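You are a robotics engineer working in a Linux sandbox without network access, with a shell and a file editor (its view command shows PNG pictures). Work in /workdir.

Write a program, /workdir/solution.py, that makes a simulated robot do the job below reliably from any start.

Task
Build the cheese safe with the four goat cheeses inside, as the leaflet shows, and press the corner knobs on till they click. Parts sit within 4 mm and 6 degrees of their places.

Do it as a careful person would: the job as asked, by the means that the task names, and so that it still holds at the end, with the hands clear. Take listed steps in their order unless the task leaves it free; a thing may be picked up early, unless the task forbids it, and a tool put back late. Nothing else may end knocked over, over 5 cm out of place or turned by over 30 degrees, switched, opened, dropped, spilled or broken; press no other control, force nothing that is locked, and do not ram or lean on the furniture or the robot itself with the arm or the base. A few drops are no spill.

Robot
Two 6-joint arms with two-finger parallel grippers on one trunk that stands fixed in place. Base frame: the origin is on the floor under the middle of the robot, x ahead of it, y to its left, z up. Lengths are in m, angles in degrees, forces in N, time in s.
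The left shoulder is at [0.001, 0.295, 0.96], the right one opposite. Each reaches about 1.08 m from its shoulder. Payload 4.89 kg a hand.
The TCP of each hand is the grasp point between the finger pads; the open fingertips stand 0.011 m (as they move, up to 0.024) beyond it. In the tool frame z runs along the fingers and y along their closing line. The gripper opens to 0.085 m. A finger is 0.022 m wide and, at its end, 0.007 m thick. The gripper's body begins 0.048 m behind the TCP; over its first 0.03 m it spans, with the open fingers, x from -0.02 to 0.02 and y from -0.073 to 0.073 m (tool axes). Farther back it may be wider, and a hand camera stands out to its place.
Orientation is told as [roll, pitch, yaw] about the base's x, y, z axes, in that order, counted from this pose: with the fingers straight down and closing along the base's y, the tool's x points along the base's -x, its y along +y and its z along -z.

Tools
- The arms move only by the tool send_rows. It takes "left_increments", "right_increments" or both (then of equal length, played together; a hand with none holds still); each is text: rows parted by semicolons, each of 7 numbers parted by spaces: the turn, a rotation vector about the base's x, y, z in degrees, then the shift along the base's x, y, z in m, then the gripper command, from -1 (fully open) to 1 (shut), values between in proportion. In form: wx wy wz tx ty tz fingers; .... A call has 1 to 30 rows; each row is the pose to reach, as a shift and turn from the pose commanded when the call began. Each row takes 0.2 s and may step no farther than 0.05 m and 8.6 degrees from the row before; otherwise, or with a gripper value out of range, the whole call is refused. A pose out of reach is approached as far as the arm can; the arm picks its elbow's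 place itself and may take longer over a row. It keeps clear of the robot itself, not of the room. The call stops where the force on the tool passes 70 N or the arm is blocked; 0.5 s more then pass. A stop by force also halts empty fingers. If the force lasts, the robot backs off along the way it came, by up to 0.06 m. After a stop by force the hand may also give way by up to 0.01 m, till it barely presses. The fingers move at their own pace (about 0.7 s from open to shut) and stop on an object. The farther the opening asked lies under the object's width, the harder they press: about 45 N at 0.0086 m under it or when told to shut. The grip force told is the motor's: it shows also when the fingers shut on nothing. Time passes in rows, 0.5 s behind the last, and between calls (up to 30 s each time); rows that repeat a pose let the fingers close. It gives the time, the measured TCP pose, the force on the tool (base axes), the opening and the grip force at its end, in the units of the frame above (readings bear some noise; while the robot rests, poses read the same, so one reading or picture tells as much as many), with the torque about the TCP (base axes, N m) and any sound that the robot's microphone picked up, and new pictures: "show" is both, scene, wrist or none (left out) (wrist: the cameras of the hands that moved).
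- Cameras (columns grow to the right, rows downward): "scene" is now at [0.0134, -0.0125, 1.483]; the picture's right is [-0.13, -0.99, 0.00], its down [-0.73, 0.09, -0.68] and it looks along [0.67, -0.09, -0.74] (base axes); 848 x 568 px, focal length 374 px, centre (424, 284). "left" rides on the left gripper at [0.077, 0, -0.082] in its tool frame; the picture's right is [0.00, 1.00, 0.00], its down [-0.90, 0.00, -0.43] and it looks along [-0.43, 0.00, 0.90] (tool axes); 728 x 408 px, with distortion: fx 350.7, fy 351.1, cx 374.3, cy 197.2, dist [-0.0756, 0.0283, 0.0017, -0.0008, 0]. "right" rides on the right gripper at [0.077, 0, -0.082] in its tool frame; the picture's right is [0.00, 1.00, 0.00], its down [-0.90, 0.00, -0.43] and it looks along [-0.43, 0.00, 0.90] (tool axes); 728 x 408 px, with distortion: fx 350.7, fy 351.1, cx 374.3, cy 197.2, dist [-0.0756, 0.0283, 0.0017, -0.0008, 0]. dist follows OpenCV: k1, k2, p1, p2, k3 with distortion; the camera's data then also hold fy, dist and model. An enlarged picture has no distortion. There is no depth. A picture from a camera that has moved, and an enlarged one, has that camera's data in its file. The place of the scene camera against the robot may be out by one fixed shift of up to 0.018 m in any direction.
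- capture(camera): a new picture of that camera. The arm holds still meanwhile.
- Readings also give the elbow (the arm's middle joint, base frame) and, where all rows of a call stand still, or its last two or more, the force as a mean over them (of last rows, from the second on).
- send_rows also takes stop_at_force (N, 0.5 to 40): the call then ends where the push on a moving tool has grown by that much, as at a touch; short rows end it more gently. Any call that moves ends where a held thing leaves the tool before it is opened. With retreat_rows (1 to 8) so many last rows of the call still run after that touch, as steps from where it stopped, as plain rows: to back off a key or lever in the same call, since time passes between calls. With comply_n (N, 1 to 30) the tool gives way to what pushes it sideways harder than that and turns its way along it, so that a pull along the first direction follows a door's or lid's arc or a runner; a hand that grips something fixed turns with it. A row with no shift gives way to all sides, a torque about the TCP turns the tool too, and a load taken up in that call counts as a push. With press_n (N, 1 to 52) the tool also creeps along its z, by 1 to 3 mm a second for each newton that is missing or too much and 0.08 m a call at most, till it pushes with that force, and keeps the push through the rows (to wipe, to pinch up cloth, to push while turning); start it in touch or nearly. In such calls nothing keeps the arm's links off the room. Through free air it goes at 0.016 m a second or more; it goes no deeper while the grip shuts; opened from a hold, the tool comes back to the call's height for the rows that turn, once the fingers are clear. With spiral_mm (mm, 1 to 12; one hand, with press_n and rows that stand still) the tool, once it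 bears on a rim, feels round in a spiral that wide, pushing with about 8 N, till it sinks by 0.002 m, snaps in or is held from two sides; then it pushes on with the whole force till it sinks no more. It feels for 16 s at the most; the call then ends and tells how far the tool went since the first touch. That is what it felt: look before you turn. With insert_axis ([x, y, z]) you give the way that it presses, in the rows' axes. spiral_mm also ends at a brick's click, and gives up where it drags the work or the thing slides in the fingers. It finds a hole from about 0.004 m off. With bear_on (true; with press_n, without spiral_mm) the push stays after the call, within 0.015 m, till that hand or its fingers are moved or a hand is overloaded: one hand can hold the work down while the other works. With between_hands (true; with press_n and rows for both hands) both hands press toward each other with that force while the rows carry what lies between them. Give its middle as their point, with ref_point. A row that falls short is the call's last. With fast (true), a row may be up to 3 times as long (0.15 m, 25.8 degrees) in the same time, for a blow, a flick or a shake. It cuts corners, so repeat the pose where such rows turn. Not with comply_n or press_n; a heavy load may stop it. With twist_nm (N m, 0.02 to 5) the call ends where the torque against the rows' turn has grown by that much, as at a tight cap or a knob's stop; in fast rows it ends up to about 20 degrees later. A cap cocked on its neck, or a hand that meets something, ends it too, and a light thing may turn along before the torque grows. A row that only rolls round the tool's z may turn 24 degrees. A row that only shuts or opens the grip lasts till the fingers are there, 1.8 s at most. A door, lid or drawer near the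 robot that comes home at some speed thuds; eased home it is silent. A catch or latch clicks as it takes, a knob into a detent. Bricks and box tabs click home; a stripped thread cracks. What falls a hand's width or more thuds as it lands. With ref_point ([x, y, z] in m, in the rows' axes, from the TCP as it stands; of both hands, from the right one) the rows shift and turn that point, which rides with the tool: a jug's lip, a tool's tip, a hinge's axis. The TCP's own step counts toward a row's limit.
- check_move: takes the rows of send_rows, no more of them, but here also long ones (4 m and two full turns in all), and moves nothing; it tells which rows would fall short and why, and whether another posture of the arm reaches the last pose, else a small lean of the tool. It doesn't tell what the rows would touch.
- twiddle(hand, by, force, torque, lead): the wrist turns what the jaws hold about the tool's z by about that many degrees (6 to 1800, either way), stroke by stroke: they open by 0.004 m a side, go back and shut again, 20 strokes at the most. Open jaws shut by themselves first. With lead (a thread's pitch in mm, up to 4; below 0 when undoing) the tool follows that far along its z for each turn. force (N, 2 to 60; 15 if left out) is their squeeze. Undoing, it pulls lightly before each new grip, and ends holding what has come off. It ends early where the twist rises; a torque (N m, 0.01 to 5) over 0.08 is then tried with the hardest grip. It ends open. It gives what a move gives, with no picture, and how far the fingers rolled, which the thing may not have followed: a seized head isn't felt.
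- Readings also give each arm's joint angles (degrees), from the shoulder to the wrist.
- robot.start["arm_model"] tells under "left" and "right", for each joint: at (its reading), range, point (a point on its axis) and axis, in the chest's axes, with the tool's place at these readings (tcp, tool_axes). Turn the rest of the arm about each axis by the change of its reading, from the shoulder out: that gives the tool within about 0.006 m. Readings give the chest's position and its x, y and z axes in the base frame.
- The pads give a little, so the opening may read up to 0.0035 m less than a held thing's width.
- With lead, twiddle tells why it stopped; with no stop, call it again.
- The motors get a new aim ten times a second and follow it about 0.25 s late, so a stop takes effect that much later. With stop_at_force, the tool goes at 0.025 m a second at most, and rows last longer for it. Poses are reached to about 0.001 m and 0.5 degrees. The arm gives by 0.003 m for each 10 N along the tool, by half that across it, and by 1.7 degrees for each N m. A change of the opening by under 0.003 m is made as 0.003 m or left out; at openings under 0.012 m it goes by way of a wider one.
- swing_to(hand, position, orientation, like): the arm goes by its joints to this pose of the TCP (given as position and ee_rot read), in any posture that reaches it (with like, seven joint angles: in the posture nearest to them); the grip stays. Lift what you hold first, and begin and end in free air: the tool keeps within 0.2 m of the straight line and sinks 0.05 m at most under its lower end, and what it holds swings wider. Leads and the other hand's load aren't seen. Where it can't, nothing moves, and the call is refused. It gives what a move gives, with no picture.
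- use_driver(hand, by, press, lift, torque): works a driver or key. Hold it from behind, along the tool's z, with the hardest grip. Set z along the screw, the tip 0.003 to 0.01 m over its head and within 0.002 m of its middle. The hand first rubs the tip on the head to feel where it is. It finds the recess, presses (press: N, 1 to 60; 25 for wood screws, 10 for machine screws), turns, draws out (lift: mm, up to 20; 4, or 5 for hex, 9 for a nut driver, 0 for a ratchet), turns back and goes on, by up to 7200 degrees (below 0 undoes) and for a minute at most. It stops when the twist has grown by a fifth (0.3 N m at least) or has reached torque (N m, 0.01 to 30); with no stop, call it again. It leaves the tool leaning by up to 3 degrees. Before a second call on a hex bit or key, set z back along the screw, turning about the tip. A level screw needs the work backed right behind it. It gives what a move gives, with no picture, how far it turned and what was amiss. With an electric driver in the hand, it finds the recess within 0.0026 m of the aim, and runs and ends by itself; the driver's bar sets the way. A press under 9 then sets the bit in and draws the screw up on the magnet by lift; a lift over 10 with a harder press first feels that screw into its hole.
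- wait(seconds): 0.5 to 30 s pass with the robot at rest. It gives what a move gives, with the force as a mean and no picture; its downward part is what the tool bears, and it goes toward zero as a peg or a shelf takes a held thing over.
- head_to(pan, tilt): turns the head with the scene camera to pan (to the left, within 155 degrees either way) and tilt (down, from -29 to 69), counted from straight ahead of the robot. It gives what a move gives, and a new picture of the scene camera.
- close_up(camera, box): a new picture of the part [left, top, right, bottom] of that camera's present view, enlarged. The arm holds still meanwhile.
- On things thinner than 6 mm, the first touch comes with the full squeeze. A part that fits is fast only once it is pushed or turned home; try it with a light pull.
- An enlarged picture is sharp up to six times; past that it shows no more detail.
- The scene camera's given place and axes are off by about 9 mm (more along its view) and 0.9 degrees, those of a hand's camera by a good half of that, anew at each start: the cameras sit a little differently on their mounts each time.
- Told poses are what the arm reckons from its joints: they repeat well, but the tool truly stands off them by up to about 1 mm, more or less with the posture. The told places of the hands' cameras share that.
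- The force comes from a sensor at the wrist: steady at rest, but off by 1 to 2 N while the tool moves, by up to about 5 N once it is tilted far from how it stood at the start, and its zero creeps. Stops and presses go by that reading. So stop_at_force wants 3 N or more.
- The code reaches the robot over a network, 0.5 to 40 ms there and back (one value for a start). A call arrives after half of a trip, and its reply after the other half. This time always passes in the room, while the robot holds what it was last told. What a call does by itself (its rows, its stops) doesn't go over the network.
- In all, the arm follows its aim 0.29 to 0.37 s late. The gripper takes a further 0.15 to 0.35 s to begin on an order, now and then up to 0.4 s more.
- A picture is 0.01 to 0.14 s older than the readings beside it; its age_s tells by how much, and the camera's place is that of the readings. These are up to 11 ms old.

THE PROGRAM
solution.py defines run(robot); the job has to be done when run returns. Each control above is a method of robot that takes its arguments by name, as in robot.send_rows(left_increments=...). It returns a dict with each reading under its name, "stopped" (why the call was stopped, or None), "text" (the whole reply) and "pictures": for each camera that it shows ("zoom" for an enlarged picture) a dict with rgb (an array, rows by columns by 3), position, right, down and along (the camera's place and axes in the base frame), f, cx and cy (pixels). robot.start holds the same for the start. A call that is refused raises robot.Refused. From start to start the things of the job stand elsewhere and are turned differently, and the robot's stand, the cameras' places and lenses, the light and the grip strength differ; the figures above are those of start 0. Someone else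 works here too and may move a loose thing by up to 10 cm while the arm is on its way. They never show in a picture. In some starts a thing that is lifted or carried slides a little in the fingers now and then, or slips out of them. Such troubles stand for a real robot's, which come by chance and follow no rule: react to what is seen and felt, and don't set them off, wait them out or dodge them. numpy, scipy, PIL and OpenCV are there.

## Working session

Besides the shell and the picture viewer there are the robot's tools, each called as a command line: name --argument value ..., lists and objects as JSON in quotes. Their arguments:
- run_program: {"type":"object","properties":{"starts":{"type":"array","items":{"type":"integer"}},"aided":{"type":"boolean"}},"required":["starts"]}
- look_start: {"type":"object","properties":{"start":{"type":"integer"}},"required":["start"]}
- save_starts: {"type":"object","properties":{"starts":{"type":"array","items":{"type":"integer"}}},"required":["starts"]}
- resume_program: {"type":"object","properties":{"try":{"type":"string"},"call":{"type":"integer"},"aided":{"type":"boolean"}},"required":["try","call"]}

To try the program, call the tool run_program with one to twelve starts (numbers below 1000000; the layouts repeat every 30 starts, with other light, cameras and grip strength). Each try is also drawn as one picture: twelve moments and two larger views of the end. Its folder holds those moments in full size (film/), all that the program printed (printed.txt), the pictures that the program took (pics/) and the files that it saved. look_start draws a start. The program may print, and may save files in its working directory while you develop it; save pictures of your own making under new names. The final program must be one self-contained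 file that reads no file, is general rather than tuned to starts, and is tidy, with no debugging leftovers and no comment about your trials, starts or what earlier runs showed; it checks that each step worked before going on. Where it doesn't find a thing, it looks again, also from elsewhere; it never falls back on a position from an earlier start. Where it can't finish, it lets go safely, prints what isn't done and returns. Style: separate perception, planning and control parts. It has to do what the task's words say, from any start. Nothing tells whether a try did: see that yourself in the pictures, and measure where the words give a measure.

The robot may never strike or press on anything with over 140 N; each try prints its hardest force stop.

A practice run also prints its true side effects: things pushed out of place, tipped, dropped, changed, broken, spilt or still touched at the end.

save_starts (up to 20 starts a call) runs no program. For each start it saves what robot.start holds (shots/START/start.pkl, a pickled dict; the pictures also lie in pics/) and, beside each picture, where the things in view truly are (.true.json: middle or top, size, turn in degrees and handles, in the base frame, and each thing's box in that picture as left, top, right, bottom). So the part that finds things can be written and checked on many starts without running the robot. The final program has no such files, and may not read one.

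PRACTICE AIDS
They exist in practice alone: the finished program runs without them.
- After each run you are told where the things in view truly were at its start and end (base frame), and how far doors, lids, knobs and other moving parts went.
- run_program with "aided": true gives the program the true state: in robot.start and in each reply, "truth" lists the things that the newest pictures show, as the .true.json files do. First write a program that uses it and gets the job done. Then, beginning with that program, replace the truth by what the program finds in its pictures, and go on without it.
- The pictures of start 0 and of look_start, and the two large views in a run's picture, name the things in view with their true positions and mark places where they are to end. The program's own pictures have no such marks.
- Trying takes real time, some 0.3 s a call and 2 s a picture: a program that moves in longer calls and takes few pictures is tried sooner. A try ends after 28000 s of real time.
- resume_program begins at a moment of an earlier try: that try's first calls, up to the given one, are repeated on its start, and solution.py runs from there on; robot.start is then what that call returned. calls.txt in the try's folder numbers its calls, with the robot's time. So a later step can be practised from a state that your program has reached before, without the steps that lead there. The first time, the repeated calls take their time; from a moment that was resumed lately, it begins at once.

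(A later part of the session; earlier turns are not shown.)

```bash
cd /workdir; cat src/30_view.py src/35_find.py
```

```text
# ======================================================================================
# Perception
# ======================================================================================

class View:
    """A picture, its camera, and the hand that stood in front of the camera."""

    DIRECTIONS = 8
    UNSEEN = -10000  # the pixel of a point that isn't in front of the camera

    def __init__(self, picture, mount=np.eye(4), hand=()):
        self.rgb = np.asarray(picture["rgb"], np.float32)
        axes = np.column_stack([picture["right"], picture["down"], picture["along"]])
        self.told = rigid(frame(axes, picture["position"]))
        self.mount = mount
        self.hand = list(hand)
        self.focal = np.array([picture["f"], picture.get("fy", picture["f"])])
        self.middle = np.array([picture["cx"], picture["cy"]]) - 0.5
        self.distortion = picture.get("dist")
        self.size = np.array(self.rgb.shape[1::-1])

    @property
    def pose(self):
        return self.told @ self.mount

    def pixels(self, local):
        """The pixels of points in the camera's frame."""
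        depth = np.maximum(local[..., 2], 1e-3)
        x, y = (local[..., 0] / depth).clip(-2, 2), (local[..., 1] / depth).clip(-2, 2)
        if self.distortion is not None:
            k1, k2, p1, p2, k3 = self.distortion
            r2 = x * x + y * y
            scale = 1 + r2 * (k1 + r2 * (k2 + r2 * k3))
            x, y = (x * scale + 2 * p1 * x * y + p2 * (r2 + 2 * x * x),
                    y * scale + p1 * (r2 + 2 * y * y) + 2 * p2 * x * y)
        pixels = np.stack([x, y], axis=-1) * self.focal + self.middle
        return np.where(local[..., 2:] > 0.01, pixels, self.UNSEEN)

    def project(self, points):
        return self.pixels(apply(inverse(self.pose), points))

    def contains(self, pixels, border=3):
        return ((pixels >= border) & (pixels <= self.size - 1 - border)).all(axis=-1)

    def hidden(self, points, bodies):
        """Whether the hand or one of the bodies, (shape, pose) pairs, hides each point."""
        hidden = np.zeros(len(points), bool)
        eye = self.pose[:3, 3]
        sights = unit(points - eye)
        for shape, pose in [*self.hand, *bodies]:
            toward = shape.middle(pose) - eye
            if (toward @ toward - (sights @ toward) ** 2).min(initial=1) < (shape.radius + 0.001) ** 2:
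                back = inverse(pose)
                hidden |= shape.hides(apply(back, points), apply(back, eye), -0.001)
        return hidden

    def channels(self):
        """Brightness and two colour differences, each scaled so that its grain has a slope of about 1."""
        red, green, blue = np.moveaxis(self.rgb, -1, 0)
        channels = np.dstack([(red + green + blue) / 3, red - green, green - blue])
        slopes = np.gradient(cv2.GaussianBlur(channels, (0, 0), 0.5, sigmaY=1.2), axis=1)[::3, ::3]
        grain = np.percentile(np.abs(slopes), 35, axis=(0, 1)) / 0.454
        return channels / np.maximum(grain, 0.3).astype(np.float32)

    def edge_maps(self):
        """For each direction, how clearly an edge that faces this way passes near each pixel."""
        down, across = np.gradient(cv2.GaussianBlur(self.channels, (0, 0), 0.8), axis=(0, 1))
        slopes = ((across + 1j * down) ** 2).sum(axis=2)
        doubled = np.exp(-2j * np.pi * np.arange(self.DIRECTIONS) / self.DIRECTIONS).astype(np.complex64)
        clear = clarity(np.sqrt(np.abs(slopes)))
        return np.array([cv2.blur(clear * (unit_slopes.real.clip(0) ** 2), (3, 3))
                         for unit_slopes in doubled[:, None, None] * (slopes / (np.abs(slopes) + 1e-6))])

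    def uncovered(self):
        """1 where the picture shows the room, 0 where it shows the hand."""
        mask = np.ones(self.rgb.shape[:2], np.float32)
        for shape, pose in self.hand:
            for solid in shape.solids:
                pixels = self.project(apply(pose, solid.corners)).round().astype(np.int32)
                if pixels.min() > self.UNSEEN:
                    cv2.fillConvexPoly(mask, cv2.convexHull(pixels), 0)
        return cv2.erode(mask, np.ones((7, 7)))

    def tones(self):
        """Lightness, yellowness and greenness. Their differences don't depend on exposure or colour cast."""
        red, green, blue = np.moveaxis(np.log(cv2.GaussianBlur(self.rgb, (0, 0), 0.8) + 12), -1, 0)
        return np.dstack([(red + green + blue) / 3, (red + green) / 2 - blue, green - red])

    def render(self, scenery):
        """For each pixel, which thing of the scenery it shows (-1 for none), and how far ahead that is."""
        grid = np.dstack(np.meshgrid(*(np.arange(0, length, 2) for length in self.size)))
        slopes = cv2.undistortPoints(((grid - self.middle) / self.focal).reshape(-1, 1, 2), np.eye(3),
                                     np.array(self.distortion, float))
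        rays = np.dstack([slopes.reshape(grid.shape), np.ones(grid.shape[:2])]).astype(np.float32)
        sights = unit(rays)
        things, depths = np.full(grid.shape[:2], -1), np.full(grid.shape[:2], np.inf)
        for index, (shape, pose) in enumerate(scenery):
            local = inverse(self.pose) @ pose
            for solid in shape.solids:
                toward = apply(local, solid.centre)
                near = toward @ toward - (sights @ toward) ** 2 < solid.radius ** 2
                normals = solid.planes[:, :3] @ local[:3, :3].T
                rates = rays[near] @ normals.T + 1e-9
                crossings = (normals @ local[:3, 3] - solid.planes[:, 3]) / rates
                enter = np.where(rates < 0, crossings, 0).max(axis=1, initial=0)
                leave = np.where(rates > 0, crossings, np.inf).min(axis=1, initial=np.inf)
                hit = (enter > 0) & (enter < np.minimum(leave, depths[near]))
                near[near] = hit
                things[near], depths[near] = index, enter[hit]
        return tuple(image.repeat(2, axis=0).repeat(2, axis=1)[:self.size[1], :self.size[0]]
                     for image in (things, depths))

    def sample(self, image, points):
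        return cv2.remap(image, self.project(points).astype(np.float32), None, cv2.INTER_LINEAR)

    def tones_at(self, points, bodies):
        """The tones of those points that the picture shows."""
        shown = self.contains(self.project(points)) & ~self.hidden(points, bodies)
        return self.sample(self.tones, points[None])[0, shown]


def clarity(slope):
    """From 0 for a slope that may be grain to 1 for a sharp edge."""
    return (slope > 5) * slope / (slope + 12)


class EdgeSamples:
    """Points on a shape's visible outline, and the picture's edges on a line across each."""

    STEP = 0.5

    def __init__(self, view, shape, pose, others, reach=None, count=400):
        self.view, self.pose = view, pose
        eye = apply(inverse(pose), view.pose[:3, 3])
        starts, ends = shape.outline(eye)
        from_px, to_px = view.project(apply(pose, starts)), view.project(apply(pose, ends))
        lengths = np.linalg.norm(to_px - from_px, axis=1) * view.contains(from_px) * view.contains(to_px)
        totals = np.cumsum(lengths)
        self.spacing = max(3.0, totals[-1] / count)
        marks = np.arange(1.0, totals[-1], self.spacing)
        index = np.searchsorted(totals, marks)
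        share = ((totals[index] - marks) / lengths[index])[:, None]
        self.points = ends[index] + share * (starts[index] - ends[index])
        if not len(marks):
            return
        shown = ~shape.hides(self.points, eye, 1e-4) & ~view.hidden(apply(pose, self.points), others)
        self.points = self.points[shown]
        along = unit(to_px - from_px)[index[shown]]
        self.normals = along[:, ::-1] * (1, -1)
        self.origins = view.project(apply(pose, self.points))
        if reach and shown.any():
            self.pixel = np.linalg.norm(self.points - eye, axis=1).mean() / view.focal[0]
            self._scan(along, min(60.0, reach / self.pixel + 2.0))

    def support(self, shifts):
        """How much of the outline lies near edges of the picture after each of these shifts."""
        pixels = self.view.project(apply(self.pose, self.points + shifts[:, None])).round().astype(int)
        columns, rows = np.moveaxis(pixels.clip(0, self.view.size - 1), -1, 0)
        angles = np.arctan2(self.normals[:, 1], self.normals[:, 0])
        directions = np.round(angles / np.pi * View.DIRECTIONS).astype(int) % View.DIRECTIONS
        return self.spacing * self.view.edge_maps[directions, rows, columns].sum(axis=1)

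    def _scan(self, along, span):
        """Finds the colour steps on each line: their offsets in pixels and their strengths."""
        steps = np.arange(-int(span / self.STEP) - 6, int(span / self.STEP) + 7) * self.STEP
        lines = self.origins[:, None] + steps[:, None] * self.normals[:, None]
        profile = np.mean([
            cv2.remap(self.view.channels, (lines + side * along[:, None]).astype(np.float32), None,
                      cv2.INTER_CUBIC, borderMode=cv2.BORDER_REPLICATE)
            for side in (-1.5, 0.0, 1.5)], axis=0)
        slope = ndimage.gaussian_filter1d(profile, 1.5, axis=1, order=1) / self.STEP
        slope = np.linalg.norm(slope, axis=2)[:, 5:-5]
        before, here, after = slope[:, :-2], slope[:, 1:-1], slope[:, 2:]
        peak = (here > before) & (here >= after)
        bend = np.minimum(before - 2 * here + after, -1e-6)
        self.offsets = steps[6:-6] + self.STEP * (0.5 * (before - after) / bend).clip(-1, 1)
        self.strengths = peak * clarity(here)

    def predicted(self, pose, camera=None):
        """Where the points fall on their lines for another pose of the shape or the camera."""
        camera = self.view.pose if camera is None else camera
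        pixels = self.view.pixels(apply(inverse(camera) @ pose, self.points))
        return np.einsum("ij,ij->i", pixels - self.origins, self.normals)

    def match(self, predicted, width):
        """The miss to the likeliest edge of each point, and how far that edge is trusted."""
        misses = self.offsets - predicted[:, None]
        likely = self.strengths * np.exp(-0.5 * (misses / width) ** 2)
        best = np.arange(len(misses)), likely.argmax(axis=1)
        return misses[best], likely[best]


def adjust(sample, place, spread, reaches):
    """Finds the parameters that bring outlines onto the pictures' edges.

    sample(parameters, reach) gives EdgeSamples, place(parameters, samples) their predicted offsets,
    and spread is each parameter's standard deviation about zero. Returns the parameters, and for
    each view the pixels of outline that lie on an edge and those that show at all.
    """
    spread = np.asarray(spread, float)
    free = np.flatnonzero(spread)
    values = np.zeros(len(spread))
    for reach in reaches:
        groups = [group for group in sample(values, reach) if len(group.points) > 4]
        if not groups:
            return values, np.zeros(0), np.zeros(0)
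        slopes = []
        for group in groups:
            base = place(values, group)
            slopes.append(np.column_stack([
                (place(values + 0.01 * spread * np.eye(len(spread))[k], group) - base) / 0.01
                for k in free]))
        for narrowing in (0.6, 0.6, 0.45, 0.45, 0.3, 0.3, 0.2, 0.2):
            normal, pull = np.eye(len(free)), -values[free] / spread[free]
            for group, slope in zip(groups, slopes):
                width = max(1.0, narrowing * reach / group.pixel)
                misses, trust = group.match(place(values, group), width)
                weights = trust / (4 * width ** 2)
                normal += slope.T @ (slope * weights[:, None])
                pull += slope.T @ (misses * weights)
            values[free] += np.linalg.solve(normal, pull) * spread[free]
    matched = []
    for group in groups:
        width = max(1.0, 0.0004 / group.pixel)
        misses, trust = group.match(place(values, group), width)
        matched.append(group.spacing * np.sum((np.abs(misses) < width) & (trust > 0.12)))
    return values, np.array(matched), np.array([group.spacing * len(group.points) for group in groups])


@dataclass(eq=False)
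class Fit:
    pose: np.ndarray
    matched: np.ndarray  # for each view, the pixels of outline that lie on edges
    shown: np.ndarray    # and all that it shows

    @property
    def length(self):
        return self.shown.sum()

    @property
    def quality(self):
        return self.matched.sum() / max(self.length, 1)

    @property
    def convincing(self):
        return self.quality > 0.6 and self.length > 40

    @property
    def evidence(self):
        return self.length * (self.quality - 0.55)

    def witnesses(self, length):
        """How many views show at least that much of the outline, and bear it out."""
        return np.sum((self.shown > length) & (self.matched > 0.55 * self.shown))


def best_of(fits):
    return max(fits, key=lambda fit: fit.evidence)


def snap(shape, guesses, views, others, span=0.016, pitch=0.002):
    """The level shift of one of the guessed poses that puts most of the outline near edges."""
    offsets = np.arange(-span, span + pitch / 2, pitch)
    shifts = np.array(list(itertools.product(offsets, offsets, (0.0,))))
    scores = np.zeros((len(guesses), len(shifts)))
    for guess, score in zip(guesses, scores):
        groups = [EdgeSamples(view, shape, guess, others, count=120) for view in views]
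        groups = [group for group in groups if len(group.points)]
        score += sum(group.support(shifts) for group in groups)
        score /= 20 + sum(group.spacing * len(group.points) for group in groups)
    guess, index = np.unravel_index(scores.argmax(), scores.shape)
    return guesses[guess] @ shift(shifts[index])


def fit_shape(shape, guess, views, spread, others=(), axes=None, reaches=(0.005, 0.002, 0.001)):
    """Refines a pose. spread holds its three shifts and three turns about axes (or its own)."""
    axes = guess if axes is None else axes
    relative = inverse(axes) @ guess

    def posed(values):
        return axes @ shift(values[:3]) @ turn(values[3:]) @ relative

    values, *support = adjust(
        lambda values, reach: [EdgeSamples(view, shape, posed(values), others, reach) for view in views],
        lambda values, group: group.predicted(posed(values)), spread, reaches)
    return Fit(rigid(posed(values)), *support)


def align(view, sights):
    """Takes out a view's own small turn, by known things: (shape, pose, the bodies around it)."""
    values = adjust(
        lambda values, reach: [EdgeSamples(view, *sight, reach, count=100) for sight in sights],
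        lambda values, group: group.predicted(group.pose, view.pose @ turn(values)), (0.25, 0.25, 0.25),
        (0.002,))[0]
    view.mount = view.mount @ turn(values)


def fit_mount(shape, guess, views, doubt):
    """Corrects the views' mount, whose place is off by about doubt, by a shape that stands still."""
    mount = views[0].mount

    def posed(values):
        return guess @ shift(values[:3]) @ turn(values[3:6])

    def mounted(values):
        return mount @ shift(values[6:9]) @ turn(values[9:])

    def sample(values, reach):
        for view in views:
            view.mount = mounted(values)
        return [EdgeSamples(view, shape, posed(values), (), reach) for view in views]

    values, *support = adjust(
        sample, lambda values, group: group.predicted(posed(values), group.view.told @ mounted(values)),
        (0.01, 0.01, 0.01, 0.2, 0.2, 2.0, doubt, doubt, doubt, 0.7, 0.7, 0.7), (0.02, 0.012, 0.005, 0.002, 0.001))
    for view in views:
        view.mount = mounted(values)
    return Fit(rigid(posed(values)), *support)


def fit_pads(views):
    """Where the open pads seem to be, in the tool's frame, in views of the hand's camera."""
    views = [copy.copy(view) for view in views]
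    for view in views:
        (_, tool), = view.hand
        view.told, view.hand = inverse(tool) @ view.told, []
    pads = open_pads()
    starts = itertools.product((-0.0015, 0.0015), (-0.001, 0.001), np.arange(-0.013, 0.014, 0.002))
    rough = best_of(fit_shape(pads, shift(start), views[:1], (0.001, 0.001, 0.001, 0, 0, 0), reaches=(0.002, 0.001))
                    for start in starts)
    return fit_shape(pads, rough.pose, views, (0.001, 0.001, 0.001, 0, 0, 0), reaches=(0.001, 0.0005))


def calibrate(shape, guess, views):
    """Sets the true mount of the hand's camera in its views, and fits the shape that they show.

    The shape tells how the camera is turned; the pads tell better where it sits.
    """
    fit = fit_mount(shape, guess, views, 0.006)
    pads = fit_pads(views)
    note("pads", pads.pose[:3, 3], pads.quality)
    if pads.quality < 0.3:
        return fit
    for view in views:
        (_, tool), = view.hand
        view.mount = inverse(view.told) @ tool @ inverse(pads.pose) @ inverse(tool) @ view.pose
    return fit_mount(shape, fit.pose, views, 0.0002)
@dataclass
class Area:
    """A level rectangle to search in: its frame, its ranges along that frame's x and y, and a grid."""

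    pose: np.ndarray
    xs: tuple
    ys: tuple
    pitch: float = 0.003

    def widened(self, along, across, **changes):
        return replace(self, xs=np.add(self.xs, (-along, along)), ys=np.add(self.ys, (-across, across)), **changes)

    def grid(self, height=0.0, rim=0):
        """The grid's points in the base frame, with rim more of them on each side."""
        xs, ys = (low + self.pitch * np.arange(-rim, round((high - low) / self.pitch) + 1 + rim)
                  for low, high in (self.xs, self.ys))
        x, y = np.meshgrid(xs, ys)
        return apply(self.pose, np.dstack([x, y, np.full_like(x, height)]))


def rim_points(solid, count=20):
    """Points round the solid as seen from above, and the outward direction at each."""
    flat = np.unique(solid.corners[:, :2].round(6), axis=0)
    ring = flat[ConvexHull(flat).vertices]
    sides = np.roll(ring, -1, axis=0) - ring
    ends = np.cumsum(np.linalg.norm(sides, axis=1))
    marks = (np.arange(count) + 0.5) * ends[-1] / count
    index = np.searchsorted(ends, marks)
    along = unit(sides[index])
    return ring[index] + sides[index] - (ends[index] - marks)[:, None] * along, along[:, ::-1] * (1, -1)


def contrasts(kind, views, area, yaws):
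    """For each turn and each place of the area's grid, how far it stands out the way this kind of part does."""
    rim = int((1.5 * kind.half_width + 0.03) / area.pitch)
    rows, columns = area.grid().shape[:2]
    scores = np.zeros((len(yaws), rows, columns), np.float32)
    for solid, height, tone in kind.contrasts:
        points, outward = rim_points(solid)
        pairs = np.stack([points - 0.8 * area.pitch * outward, points + 2 * area.pitch * outward], axis=1)
        total, weight = np.zeros_like(scores), np.full_like(scores, 0.25 * len(points))
        grid = area.grid(height, rim)
        for view in views:
            seen = view.sample(view.uncovered, grid)
            layer = view.sample(view.tones, grid) @ np.float32(np.divide(tone, np.dot(tone, tone)))
            for index, yaw in enumerate(yaws):
                for pair in np.round(pairs @ turn(yaw * Z)[:2, :2].T / area.pitch).astype(int) + rim:
                    inside, outside = (np.s_[y:y + rows, x:x + columns] for x, y in pair)
                    valid = seen[inside] * seen[outside]
                    total[index] += valid * np.clip(layer[inside] - layer[outside], -0.5, 1)
                    weight[index] += valid
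        scores += total / weight / len(kind.contrasts)
    return scores


def spot(kind, views, area, count):
    """The places in the area that look most like this kind of part, as (contrast, rough pose)."""
    period = min(kind.lookalike or kind.symmetry, 180)
    yaws = np.arange(0, period, 6 if kind.half_width > 0.03 else 30) if period else (0,)
    scores, cells = contrasts(kind, views, area, yaws), area.grid()
    best, best_yaw = scores.max(axis=0), np.take(yaws, scores.argmax(axis=0))
    peaks = np.argwhere((best == ndimage.maximum_filter(best, 7)) & (best > 0.2))
    return [(best[peak], frame(area.pose[:3, :3], cells[peak]) @ turn(best_yaw[peak] * Z))
            for peak in sorted(map(tuple, peaks), key=lambda peak: -best[peak])[:count]]


def measure(kind, guess, views, others, doubt):
    """The fit of a part that stands level, about that far from the guess."""
    swing = min(8, np.degrees(doubt / kind.half_width)) if kind.symmetry else 0
    reaches = [reach for reach in (0.012, 0.006, 0.003, 0.0015, 0.001) if reach <= 2 * doubt]
    return fit_shape(kind.shape, guess, views, (doubt, doubt, 0.0005, 0, 0, swing), others, reaches=reaches)


def label_evidence(pose, views, others):
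    """Above 0 if the views show the front panel's label where this pose has it, below 0 if they show none."""
    label, rail = (apply(pose, [(side * x, -0.004, z) for side in (-1, 1) for x in xs for z in (0.1095, 0.1125)])
                   for xs in (np.linspace(0.002, 0.028, 7), np.linspace(0.037, 0.053, 5)))
    total = 0.0
    for view in views:
        frontal = unit(label.mean(axis=0) - view.pose[:3, 3]) @ pose[:3, 1]
        tones = [view.tones_at(points, others) for points in (label, rail)]
        if frontal > 0.25 and min(map(len, tones)) > 6:
            paler = np.median(tones[0][:, 2]) - np.median(tones[1][:, 2])
            total += frontal * (np.clip(paler / -REDDER[2], 0, 1) - 0.5)
    return total


def measure_surely(kind, guess, views, others):
    """Measures a part, and tries the shifts and turns after which it looks much the same."""
    fit = measure(kind, guess, views, others, 0.002)
    echoes = [fit.pose @ shift(echo) for echo in kind.echoes if not echo[2]]
    fit = best_of([fit, *(measure(kind, echo, views, others, 0.002) for echo in echoes)])
    turns = np.arange(kind.lookalike, kind.symmetry, kind.lookalike) if kind.lookalike else ()
    fits = [fit, *(measure(kind, fit.pose @ turn(angle * Z), views, others, 0.001) for angle in turns)]
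    note("facings", kind.name, [round(fit.evidence) for fit in fits], kind is FRONT and [round(label_evidence(fit.pose, views, others), 2) for fit in fits])
    return max(fits, key=lambda fit: label_evidence(fit.pose, views, others)) if kind is FRONT else best_of(fits)


def taken(point, bodies):
    return any(shape.gap(apply(inverse(pose), point)) < 0.009 for shape, pose in bodies)


def overlaps(kind, pose, bodies, depth=0.0025):
    points = apply(pose, kind.body.skin)
    return any(shape.gap(apply(inverse(other), points)).min() < -depth for shape, other in bodies
               if np.linalg.norm(kind.body.middle(pose) - shape.middle(other)) < kind.body.radius + shape.radius)


def find(kind, count, views, area, others, witnesses):
    """The fits of up to count parts of a kind in the area, each borne out by that many views."""
    if count < 1:
        return []
    others, found = list(others), []
    turns = np.arange(-2, 3) * (3 if kind.half_width > 0.03 else 15) if kind.symmetry else (0,)
    guesses = (guess for _, guess in spot(kind, views, area, 300) if not taken(kind.body.middle(guess), others))
    guesses, tried = itertools.islice(guesses, 8 + 4 * count), []

    def likely(fit):
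        return (fit.length > 3000 * kind.shape.radius and fit.quality > 0.4 and not overlaps(kind, fit.pose, others)
                and contrasts(kind, views, Area(fit.pose, (0, 0), (0, 0)), (0,)).item() > 0.1)

    while len(found) < count:
        tried = [measure(kind, fit.pose, views, others, 0.002) for fit in tried if likely(fit)]
        for guess in guesses:
            snapped = snap(kind.shape, [guess @ turn(angle * Z) for angle in turns], views, others)
            tried.append(measure(kind, snapped, views, others, 0.002))
            if tried[-1].quality > 0.7 and likely(tried[-1]):
                break
        best = max(filter(likely, tried), key=lambda fit: fit.quality, default=None)
        tried = [fit for fit in tried if fit is not best]
        best = best and measure_surely(kind, best.pose, views, others)
        if best is None or not best.convincing:
            break
        note("found", kind.name, len(tried), best.quality, best.length, best.witnesses(2000 * kind.shape.radius))
        if best.witnesses(2000 * kind.shape.radius) >= witnesses:
            found.append(best)
            others.append((kind.body, best.pose))
    return found


def find_floor(view):
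    """The pose of the safe's floor in a picture of the whole table, or None."""
    fits = []
    for height in np.arange(0.55, 0.96, 0.05):
        area = Area(shift(height * Z), (0.3, 1.2), (-0.8, 0.8), 0.007)
        for contrast, guess in spot(FLOOR, [view], area, 2):
            fit = fit_shape(FLOOR.shape, guess, [view], (0.03, 0.03, 0.03, 0, 0, 5), reaches=(0.012, 0.006, 0.003))
            if contrast > 0.45 and fit.quality > 0.7:
                fits.append((contrast + fit.quality, fit.pose))
    return max(fits, key=lambda pair: pair[0])[1] if fits else None


def grey_span(views, pose, reach, sides):
    """Where along the pose's y the grey board ends on each side, and the lesser step in tone there."""
    grid = Area(pose, sides, (-reach, reach), 0.004).grid()
    masks = [view.sample(view.uncovered, grid) for view in views]
    layers = [view.sample(view.tones[..., 1], grid) for view in views]
    seen = sum(masks) > 0.5
    yellow = sum(layer * mask for layer, mask in zip(layers, masks)) / (sum(masks) + 1e-6)
    profile = np.array([np.percentile(row[shown], 15) if shown.sum() > 10 else np.nan
                        for row, shown in zip(yellow, seen)])
    rise = ndimage.uniform_filter1d(np.nan_to_num(profile[4:] - profile[:-4]), 3)
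    across = apply(inverse(pose), grid[2:-2, 0])[:, 1]
    low, high = np.argmax(-rise * (across < -0.06)), np.argmax(rise * (across > 0.06))
    return (across[low], across[high]), min(-rise[low], rise[high])


def find_board(views, middle):
    """The grey board, whose edges run along the axes of a pose on it.

    Its x runs along its length, and its front, at -y, is the long side toward the robot.
    """
    poses = [middle @ turn(angle * Z) for angle in (0, 90, 180, 270)]
    spans = [(*grey_span(views, pose, 0.32, (-0.3, 0.3)), pose) for pose in poses if pose[:2, 1] @ pose[:2, 3] > 0]
    (front, back), _, pose = max(spans, key=lambda span: span[1])
    ends = grey_span(views, pose @ turn(-90 * Z), 0.65, (-back, -front))[0]
    note("board", [round(float(span[1]), 2) for span in spans], front, back, ends)
    return Area(pose, ends, (front, back))
```

```bash
cd /workdir; cat src/36_stray.py src/38_world.py
```

```text
class Palette:
    """The tones in which each sort of thing shows, learnt from views of known scenery.

    Scenery is a list of (sort, shape, pose); what lies outside it is of the sort None.
    """

    LOW, PITCH, BINS = (2.4, -0.7, -1.3), (0.1, 0.04, 0.04), (34, 55, 50)

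    def __init__(self, views, scenery):
        counts = collections.defaultdict(lambda: np.zeros(self.BINS, np.float32))
        for view in views:
            cells = self.cells(view)
            for sort, mask in self.masks(view, scenery)[0].items():
                inside = cv2.erode(mask, np.ones((3, 3))) * view.uncovered > 0
                np.add.at(counts[sort].reshape(-1), cells[inside], 1)
        self.chances = {sort: ndimage.gaussian_filter(count, (2, 1, 1)).ravel() / max(count.sum(), 1)
                        for sort, count in counts.items()}

    def cells(self, view):
        indices = np.moveaxis((view.tones - self.LOW) / self.PITCH, -1, 0).astype(int)
        return np.ravel_multi_index(indices, self.BINS, mode="clip")

    @staticmethod
    def masks(view, scenery):
        """Where the view shows each sort of thing, and how far ahead."""
        things, depths = view.render([body for _, *body in scenery])
        sorts = [sort for sort, *_ in scenery] + [None]
        return {sort: np.array([other == sort for other in sorts], np.uint8)[things] for sort in set(sorts)}, depths

    def evidence(self, kind, view, scenery):
        """For each pixel, from -1 to 1, how much better a part of this kind explains it than the scenery does."""
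        cells, (masks, depths) = self.cells(view), self.masks(view, scenery)
        expected = np.max([self.chances[sort][cells] * cv2.dilate(mask, np.ones((5, 5)))
                           for sort, mask in masks.items() if sort in self.chances], axis=0)
        odds = (self.chances[kind][cells] + 1e-5) / (expected + 1e-5)
        return np.tanh(np.log(odds) / 2) * view.uncovered, depths * view.uncovered.clip(1e-6)


class Volume:
    """For each cell of the room over an area, how much the views speak for a stray part of a kind there."""

    def __init__(self, kind, views, scenery, palette, area, heights):
        self.kind, self.pitch = kind, area.pitch
        self.origin = area.pose @ shift((area.xs[0], area.ys[0], heights[0]))
        layers = np.arange(*heights, area.pitch)
        total = np.zeros((len(layers), *area.grid().shape[:2]), np.float32)
        count = np.ones_like(total)
        for view in views:
            maps = np.float32(np.dstack(palette.evidence(kind, view, scenery)).clip(max=9))
            for index, height in enumerate(layers):
                grid = area.grid(height)
                evidence, depth = np.moveaxis(view.sample(maps, grid), -1, 0)
                shown = (grid - view.pose[:3, 3]) @ view.pose[:3, 2] < depth * (depth > 0.01)
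                total[index] += shown * np.where(evidence < 0, 1.5 * evidence, evidence)
                count[index] += shown
        self.cells = (total / count).T

    def scores(self, cells, rotations, middles):
        """The mean of the cells that the part fills in each pose, given in the volume's own frame."""
        points = rotations.as_matrix() @ (self.kind.shape.core - self.kind.shape.centre).T + middles[..., None]
        indices = np.moveaxis(points / self.pitch + 0.5, 1, 0).astype(int)
        inside = ((indices >= 0) & (indices < np.reshape(cells.shape, (3, 1, 1)))).all(axis=0)
        return np.where(inside, cells.ravel()[np.ravel_multi_index(indices, cells.shape, mode="clip")], -1).mean(axis=1)

    def guesses(self, count):
        """Up to count rough poses in which the part fills the best cells, each at another place, the best first."""
        shape, generator = self.kind.shape, np.random.default_rng(0)
        sharp = ndimage.gaussian_filter(self.cells, 0.6)
        blurred = ndimage.gaussian_filter(ndimage.maximum_filter(sharp, 3), 1)
        seeds = np.argwhere(sharp > max(0.12, 0.4 * sharp.max())) * self.pitch
        if not len(seeds):
            return []
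        rotations = Rotation.random(60000, generator)
        middles = (generator.choice(seeds, len(rotations))
                   - rotations.apply(generator.choice(shape.core, len(rotations)) - shape.centre))
        best = np.argsort(-self.scores(blurred, rotations, middles))[:400]
        rotations, middles = rotations[best], middles[best]
        for cells, stride in ((blurred, 0.008), (blurred, 0.004), (sharp, 0.003), (sharp, 0.0015)):
            scores = self.scores(cells, rotations, middles)
            for _ in range(50):
                nudges = generator.normal(0, stride, (2, *middles.shape)) * (generator.random((2, *middles.shape)) < 0.5)
                turned, moved = rotations * Rotation.from_rotvec(nudges[0] / shape.radius), middles + nudges[1]
                new = self.scores(cells, turned, moved)
                better = new > scores
                rotations[better], middles[better], scores[better] = turned[better], moved[better], new[better]
        chosen = []
        for index in np.argsort(-scores):
            if scores[index] > 0.08 and all(np.linalg.norm(middles[index] - middles[other]) > 0.02 for other in chosen):
                chosen.append(index)
        note("guesses", self.kind.name, scores[chosen[:count]])
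        return [self.origin @ frame(rotations[index].as_matrix(), middles[index]) @ shift(-shape.centre)
                for index in chosen[:count]]


def settled(kind, pose, earlier):
    """Of the poses in which a part lies alike, that nearest to an earlier one.

    A round part gets its y level, and is quite upright if it is nearly so. A cheese may lie on either face.
    """
    if kind.symmetry:
        alike = [pose @ turn(angle * Z) for angle in range(0, 360, kind.symmetry)]
        return min(alike, key=lambda option: turn_between(option, earlier))
    if kind is CHEESE and tilt_of(pose) > 90:
        pose = pose @ about(kind.shape.centre, 180 * X)
    tilt = tilt_of(pose) * (tilt_of(pose) * kind.shape.radius > 0.17)
    heading = np.degrees(np.arctan2(pose[1, 2], pose[0, 2])) * (tilt > 0)
    return shift(kind.shape.middle(pose)) @ turn(heading * Z) @ turn(tilt * Y) @ shift(-kind.shape.centre)


def measure_freely(kind, guess, views, others, doubt):
    """The fit of a part that may lie any way up, about that far from the guess."""
    swing = np.degrees(doubt / kind.shape.radius)
    reaches = [reach for reach in (0.008, 0.005, 0.003, 0.0015, 0.001) if reach <= 2 * doubt]
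    return fit_shape(kind.shape, guess, views, (doubt, doubt, doubt, swing, swing, swing if kind.symmetry else 0),
                     others, axes=guess @ shift(kind.shape.centre), reaches=reaches)


def landed(kind, pose, supports):
    """The pose raised or lowered a little, so that the part rests on one of the bodies."""
    poses = [raised(pose, height) for height in np.arange(-0.024, 0.04, 0.002)]
    return next((pose for pose in poses if not overlaps(kind, pose, supports, 0.001)), pose)


def measure_stray(kind, guess, views, others, ground, origin):
    """Fits a fallen part in each way that it may be turned.

    Of equal fits, that wins which is more upright, or has its foot nearer the origin that it fell from.
    """

    def merit(fit):
        habit = -0.2 * distance(fit.pose, origin) if kind.stand else 0.03 * fit.pose[2, 2]
        sunk = overlaps(kind, fit.pose, [ground, *others], 0.004)
        return fit.quality + habit - 0.2 * sunk + 0.1 * (kind is FRONT and label_evidence(fit.pose, views, others))

    upright = shift(kind.shape.middle(guess)) @ turn(yaw_of(guess) * Z) @ shift(-kind.shape.centre)
    starts = [guess, landed(kind, upright, [ground, *others])]
    best = max((measure_freely(kind, start, views, others, 0.004) for start in starts), key=merit)
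    for _ in range(3):
        starts = [*(about(kind.shape.centre, flip) for flip in kind.flips), *map(shift, kind.echoes)]
        rival = max((measure_freely(kind, best.pose @ start, views, others, 0.003) for start in starts),
                    key=merit, default=best)
        if merit(rival) <= merit(best):
            break
        best = rival
    return best
@dataclass(eq=False)
class Part:
    kind: Kind
    pose: np.ndarray
    views: tuple = ()  # once it has fallen: the views that show how it lies

    @property
    def middle(self):
        return self.kind.shape.middle(self.pose)


@functools.lru_cache(maxsize=None)
def skeleton(posts, roofed):
    """The floor with the posts in the given slots, and perhaps the roof: what the safe is measured by."""
    pieces = [POST.shape.moved(POST.slots[slot]) for slot in posts]
    return sum(pieces + [ROOF.shape.moved(ROOF.slots[0])] * roofed, FLOOR.shape)


class World:
    """What is known of the table: the board, the safe so far, and the parts that are still loose."""

    BOARD_THICKNESS = 0.012
    STRAY = 0.12  # how far around its last place a thing is looked for
    BACKDROP = Shape([Solid([(x, y, z) for x in (-0.6, 0.6)
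                             for y, z in ((0, 0), (0.05, 0.28), (0.3, 0.28), (0.3, 0))])])

    def __init__(self, board):
        self.set_board(board)
        self.built = []     # (kind, slot) of each part in the safe
        self.proud = set()  # the slots whose knobs may not be pressed home
        self.loose = []
        self.stands = []    # a Part for each stand, of the kind that it is for
        self.helper = []    # the bodies of the other arm while it holds a part
        self.palette = None
        self.last_seen = board.pose  # the pose of the part that was lost last

    def set_board(self, board):
        """Takes the table as endless."""
        table, slab = block(1.5, 1.5, -0.1, -self.BOARD_THICKNESS), box(board.xs, board.ys, (-0.1, 0))
        self.board, self.floor, self.ground = board, board.pose.copy(), (Shape([table, slab]), board.pose)

    @property
    def leaflet(self):
        """The body that the leaflet stands in: all behind the board, or behind a part that has fallen there."""
        backs = [apply(inverse(self.board.pose) @ part.pose, part.kind.body.corners)[:, 1].max() + 0.01
                 for part in self.loose if part.views]
        return self.BACKDROP, self.board.pose @ shift(max([self.board.ys[1], *backs]) * Y)

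    def free_slots(self, kind):
        return [slot for slot in range(len(kind.slots)) if (kind, slot) not in self.built]

    def loose_parts(self, kind):
        return [part for part in self.loose if part.kind is kind]

    def missing(self, kind):
        return len(self.free_slots(kind)) - len(self.loose_parts(kind))

    def lose(self, part, under=None):
        """Counts a part as missing, since it was at its place or fell from under a pose."""
        self.loose = [other for other in self.loose if other is not part]
        self.last_seen = part.pose if under is None else at_height(under, self.board.pose)

    def unknown(self):
        """The room over the board in which a missing part may stand, as a list of bodies."""
        heights = [kind.height for kind in LEAFLET_STEPS if self.missing(kind)]
        room = self.board.widened(0.1, 0)
        return [(Shape([box(room.xs, room.ys, (0, max(heights)))]), room.pose)] if heights else []

    def skeleton(self):
        return skeleton(tuple(sorted(slot for kind, slot in self.built if kind is POST)), (ROOF, 0) in self.built)

    def contents(self):
        """The bodies in the safe that don't belong to its skeleton."""
        return [(kind.body, self.floor @ kind.slots[slot]) for kind, slot in self.built
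                if kind not in (POST, ROOF)]

    def around(self, without=None):
        """The bodies around the safe, save for one part and the stand that it is in."""
        stands = [stand for stand in self.stands if without is None or not self.stands_in(without, stand)]
        return ([(part.kind.body, part.pose) for part in self.loose if part is not without]
                + [(stand.kind.stand, stand.pose) for stand in stands])

    @staticmethod
    def stands_in(part, stand):
        return part.kind is stand.kind and distance(part.pose, stand.pose) < 0.02 and tilt_of(part.pose) < 10

    def bodies(self, without=None):
        """All bodies on the board, save for a loose part or a (kind, slot) in the safe."""
        built = [(kind.body, self.floor @ kind.slots[slot]) for kind, slot in self.built if (kind, slot) != without]
        return [(FLOOR.body, self.floor), *built, *self.around(without if isinstance(without, Part) else None)]

    def scenery(self):
        """All that the cameras are known to show, as (sort, shape, pose)."""
        board, table = self.board, self.board.widened(0.13, 0.012)
        parts = [Part(FLOOR, self.floor), *self.loose,
                 *(Part(kind, self.floor @ kind.slots[slot]) for kind, slot in self.built)]
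        return [("board", Shape([box(board.xs, board.ys, (-self.BOARD_THICKNESS, 0))]), board.pose),
                ("table", Shape([box(table.xs, table.ys, (-0.03, -self.BOARD_THICKNESS))]), board.pose),
                *(("stand", stand.kind.stand, stand.pose) for stand in self.stands),
                *(("gauze", part.kind.gauze, part.pose) for part in parts if part.kind.gauze),
                *((part.kind, part.kind.shape, part.pose) for part in parts)]

    def align(self, views):
        sights = [(self.skeleton(), self.floor, [*self.contents(), *self.around()]),
                  *((part.kind.shape, part.pose, self.bodies(part)) for part in self.loose)]
        for view in views:
            align(view, sights)

    def find(self, kind, count, views, area, witnesses, without=None):
        others = [(shape, pose) for shape, pose in self.bodies(without) if shape is not kind.stand]
        return find(kind, count, views, area, others, witnesses)

    def search(self, kind, views):
        """Adds the parts of a kind that are still missing and stand on the board."""
        for fit in self.find(kind, self.missing(kind), views, self.board.widened(0.1, 0.05), 2):
            self.loose.append(Part(kind, fit.pose))
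            if kind.stand:
                self.stands.append(Part(kind, fit.pose))

    def suspects(self, kind, views):
        """Where a missing part may lie by these views, the likeliest first."""
        area = self.board.widened(0.16, 0.07, pitch=0.004)
        if kind not in self.palette.chances:
            return [Part(kind, fit.pose) for fit in self.find(kind, 1, views, area, 1)]
        volume = Volume(kind, views, self.scenery(), self.palette, area, (-0.014, 0.22))
        fits = [measure_stray(kind, guess, views[-6:], self.bodies(), self.ground, self.last_seen)
                for guess in volume.guesses(3)]
        note("suspects", fits, kind, self)
        fits.sort(key=lambda fit: -fit.quality)
        return [Part(kind, fit.pose) for fit in fits if fit.quality > 0.45 and self.has_room(kind, fit.pose)]

    def has_room(self, kind, pose, without=None):
        """Whether a part at this pose is neither sunk in something nor the double of a known one."""
        bodies = self.bodies(without)
        doubles = (shape is kind.body and np.linalg.norm(shape.middle(other) - shape.middle(pose)) < 0.01
                   for shape, other in bodies)
        return not any(doubles) and not overlaps(kind, pose, [self.ground, *bodies], 0.006)

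    def notice_knocks(self, kind, views):
        """Follows the parts that a falling one has pushed askew in their stands; of its kind, they may be gone."""
        for part in [part for part in self.loose if part.kind.stand and not part.views]:
            fit = measure_freely(part.kind, part.pose, views, self.bodies(part), 0.003)
            note("knock", part.kind.name, fit.quality, fit.length, tilt_of(fit.pose))
            if fit.witnesses(150) >= 2 and fit.quality > 0.75 and 2 < tilt_of(fit.pose) < 10:
                part.pose = fit.pose
            elif part.kind is kind and fit.length > 1000 and fit.quality < 0.45:
                self.loose.remove(part)

    def measure_fallen(self, part, views, origin):
        """Fits a fallen part in these views and its earlier ones; returns how many of these bear it out."""
        kind, others = part.kind, [*self.bodies(part), *self.helper]
        part.views = (*(view for view in part.views if view not in views), *views)[-4:]
        rough = measure_stray(kind, part.pose, part.views, others, self.ground, origin)
        fit = measure_freely(kind, rough.pose, views, others, 0.001)
        note("fallen", part, rough, fit, self)
        part.pose = settled(kind, fit.pose, part.pose)
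        return fit.witnesses(40) if fit.convincing and self.has_room(kind, part.pose, part) else 0

    def find_near(self, part, views):
        area = Area(part.pose, (-self.STRAY, self.STRAY), (-self.STRAY, self.STRAY))
        return self.find(part.kind, 1, views, area, 1, part)

    def measure_loose(self, part, view):
        """Fits a loose part anew and tells whether it is there. If it isn't, it counts as missing."""
        found = self.measure_fallen(part, [view], part.pose) if part.views else self.measure_standing(part, view)
        if not found:
            self.lose(part)
        return found

    def measure_standing(self, part, view):
        """Fits a part that stands, also round about in case it was moved, and tells whether it is there."""
        fit = measure_surely(part.kind, part.pose, [view], self.bodies(part))
        if fit.quality < max(0.8, part.kind.clear):
            fit = max([fit, *self.find_near(part, [view])], key=lambda fit: fit.quality)
        note("loose", part.kind.name, fit, part.pose)
        turned_round = part.kind is FRONT and turn_between(part.pose, fit.pose) > 60
        if not fit.convincing or fit.quality < part.kind.clear or turned_round:
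            return False
        part.pose = fit.pose
        return True

    def notice_moves(self, views, without):
        """Follows those other loose parts that the views show elsewhere now; tells whether there were any."""
        moved = False
        for part in self.loose:
            if part is without or part.kind.stand or part.views:
                continue
            fit = measure(part.kind, part.pose, views, self.bodies(part), 0.002)
            if fit.length > 4000 * part.kind.shape.radius and fit.quality < 0.45:
                found = self.find_near(part, views)
                note("gone", part.kind.name, fit.quality, fit.length, [fit.quality for fit in found])
                if found and found[0].quality > 0.75:
                    part.pose, moved = found[0].pose, True
        return moved

    def read_label(self, views):
        """Turns the loose front panel the way that its label shows; tells whether the views show that."""
        for part in self.loose_parts(FRONT):
            poses = part.pose, part.pose @ turn(180 * Z)
            evidence = [label_evidence(pose, views, self.bodies(part)) for pose in poses]
            note("label", evidence)
            part.pose = poses[np.argmax(evidence)]
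            return max(evidence) > 0.05
        return False

    def take_stock(self, kind, floor, views):
        """Checks the slots of a kind against the views. A part that is off its place counts as loose."""
        spread = (0.003, 0.003, 0.0015, 0.5, 0.5, 2 * bool(kind.symmetry))
        for slot, seat in enumerate(kind.slots):
            filled = (kind, slot) in self.built
            if not filled and not self.missing(kind):
                continue
            fit = fit_shape(kind.shape, floor @ seat, views, spread, self.bodies((kind, slot)),
                            reaches=(0.006, 0.003, 0.0015, 0.001))
            note("placed", kind.name, fit, floor @ seat, slot)
            if fit.length < 3000 * kind.shape.radius or 0.4 < fit.quality < 0.7:
                continue
            rotation, vector = difference(floor @ seat, fit.pose)
            if kind is KNOB and (vector[2] > 0.002 or not filled) and fit.convincing:
                self.proud.add(slot)
                vector[2] = 0
            self.built = [entry for entry in self.built if entry != (kind, slot)]
            if fit.convincing and np.linalg.norm(vector) < 0.003 and np.linalg.norm(rotation) < 4:
                self.built.append((kind, slot))
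            elif fit.convincing:
                self.loose.append(Part(kind, levelled(fit.pose)))
            elif filled:
                self.last_seen = floor @ seat

    def measure_safe(self, views, taken_up=None, held=()):
        """Fits the safe, also round about in case it was moved.

        The pose's slight tilt is the wrist's, and holds for these views alone.
        """

        def fitted(guess, doubt, reaches):
            moved = guess @ inverse(self.floor)
            others = [*((shape, moved @ pose) for shape, pose in self.contents()),
                      *self.around(taken_up), *held]
            return fit_shape(self.skeleton(), guess, views, (doubt, doubt, 0.0007, 0.25, 0.25, 250 * doubt), others,
                             reaches=reaches)

        fit = fitted(self.floor, 0.002, (0.004, 0.002, 0.001))
        if fit.quality < 0.7:
            kind, level = (FLOOR, 0) if self.free_slots(ROOF) else (ROOF, WALL_TOP)
            area = Area(self.floor @ shift(level * Z), (-self.STRAY, self.STRAY), (-self.STRAY, self.STRAY))
            for _, pose in spot(kind, views, area, 5):
                quarter = 90 * (yaw_of(inverse(self.floor) @ pose) > 45)
                found = fitted(pose @ shift(-level * Z) @ turn(-quarter * Z), 0.006, (0.012, 0.006, 0.003, 0.001))
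                if found.length > 300 and found.quality > max(fit.quality + 0.1, 0.7):
                    fit = found
        if fit.convincing:
            self.floor = levelled(fit.pose)
            self.floor[2, 3] = self.board.pose[2, 3]
        return fit


def measure_held(kind, grip, tool, views, others):
    """Fits the part in the hand, which may have slid along the pads or turned between them."""
    guess = tool @ inverse(grip)
    upward = guess[:3, 2]
    closing = unit(np.cross(upward, np.cross(tool[:3, 1], upward)))
    pads = frame(np.column_stack([np.cross(closing, upward), closing, upward]),
                 apply(tool, (fingertip(kind.hold.width) - kind.hold.depth) * Z))
    twist = 0.5 if kind.symmetry else 0

    def fitted(along, down, swing):
        slid = pads @ shift((along, 0, -down)) @ turn(swing * Y) @ inverse(pads)
        return fit_shape(kind.shape, slid @ guess, views, (0.0012, 0.0005, 0.0008, 0.25, 0.6, twist), others,
                         axes=slid @ pads, reaches=(0.003, 0.0015, 0.001, 0.0006))

    firm = fitted(0, 0, 0)
    if firm.quality > 0.87:
        return firm
    starts = [*itertools.product((0,), (0, 0.004, 0.008, 0.012), (-6, -3, 0, 3, 6)),
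              *itertools.product((-0.013, -0.008, -0.004, 0.004, 0.008, 0.013), (0, 0.005), (0,))]
    slipped = max((fitted(*start) for start in starts), key=lambda fit: fit.quality)
    return slipped if slipped.quality > firm.quality + 0.06 else firm
```

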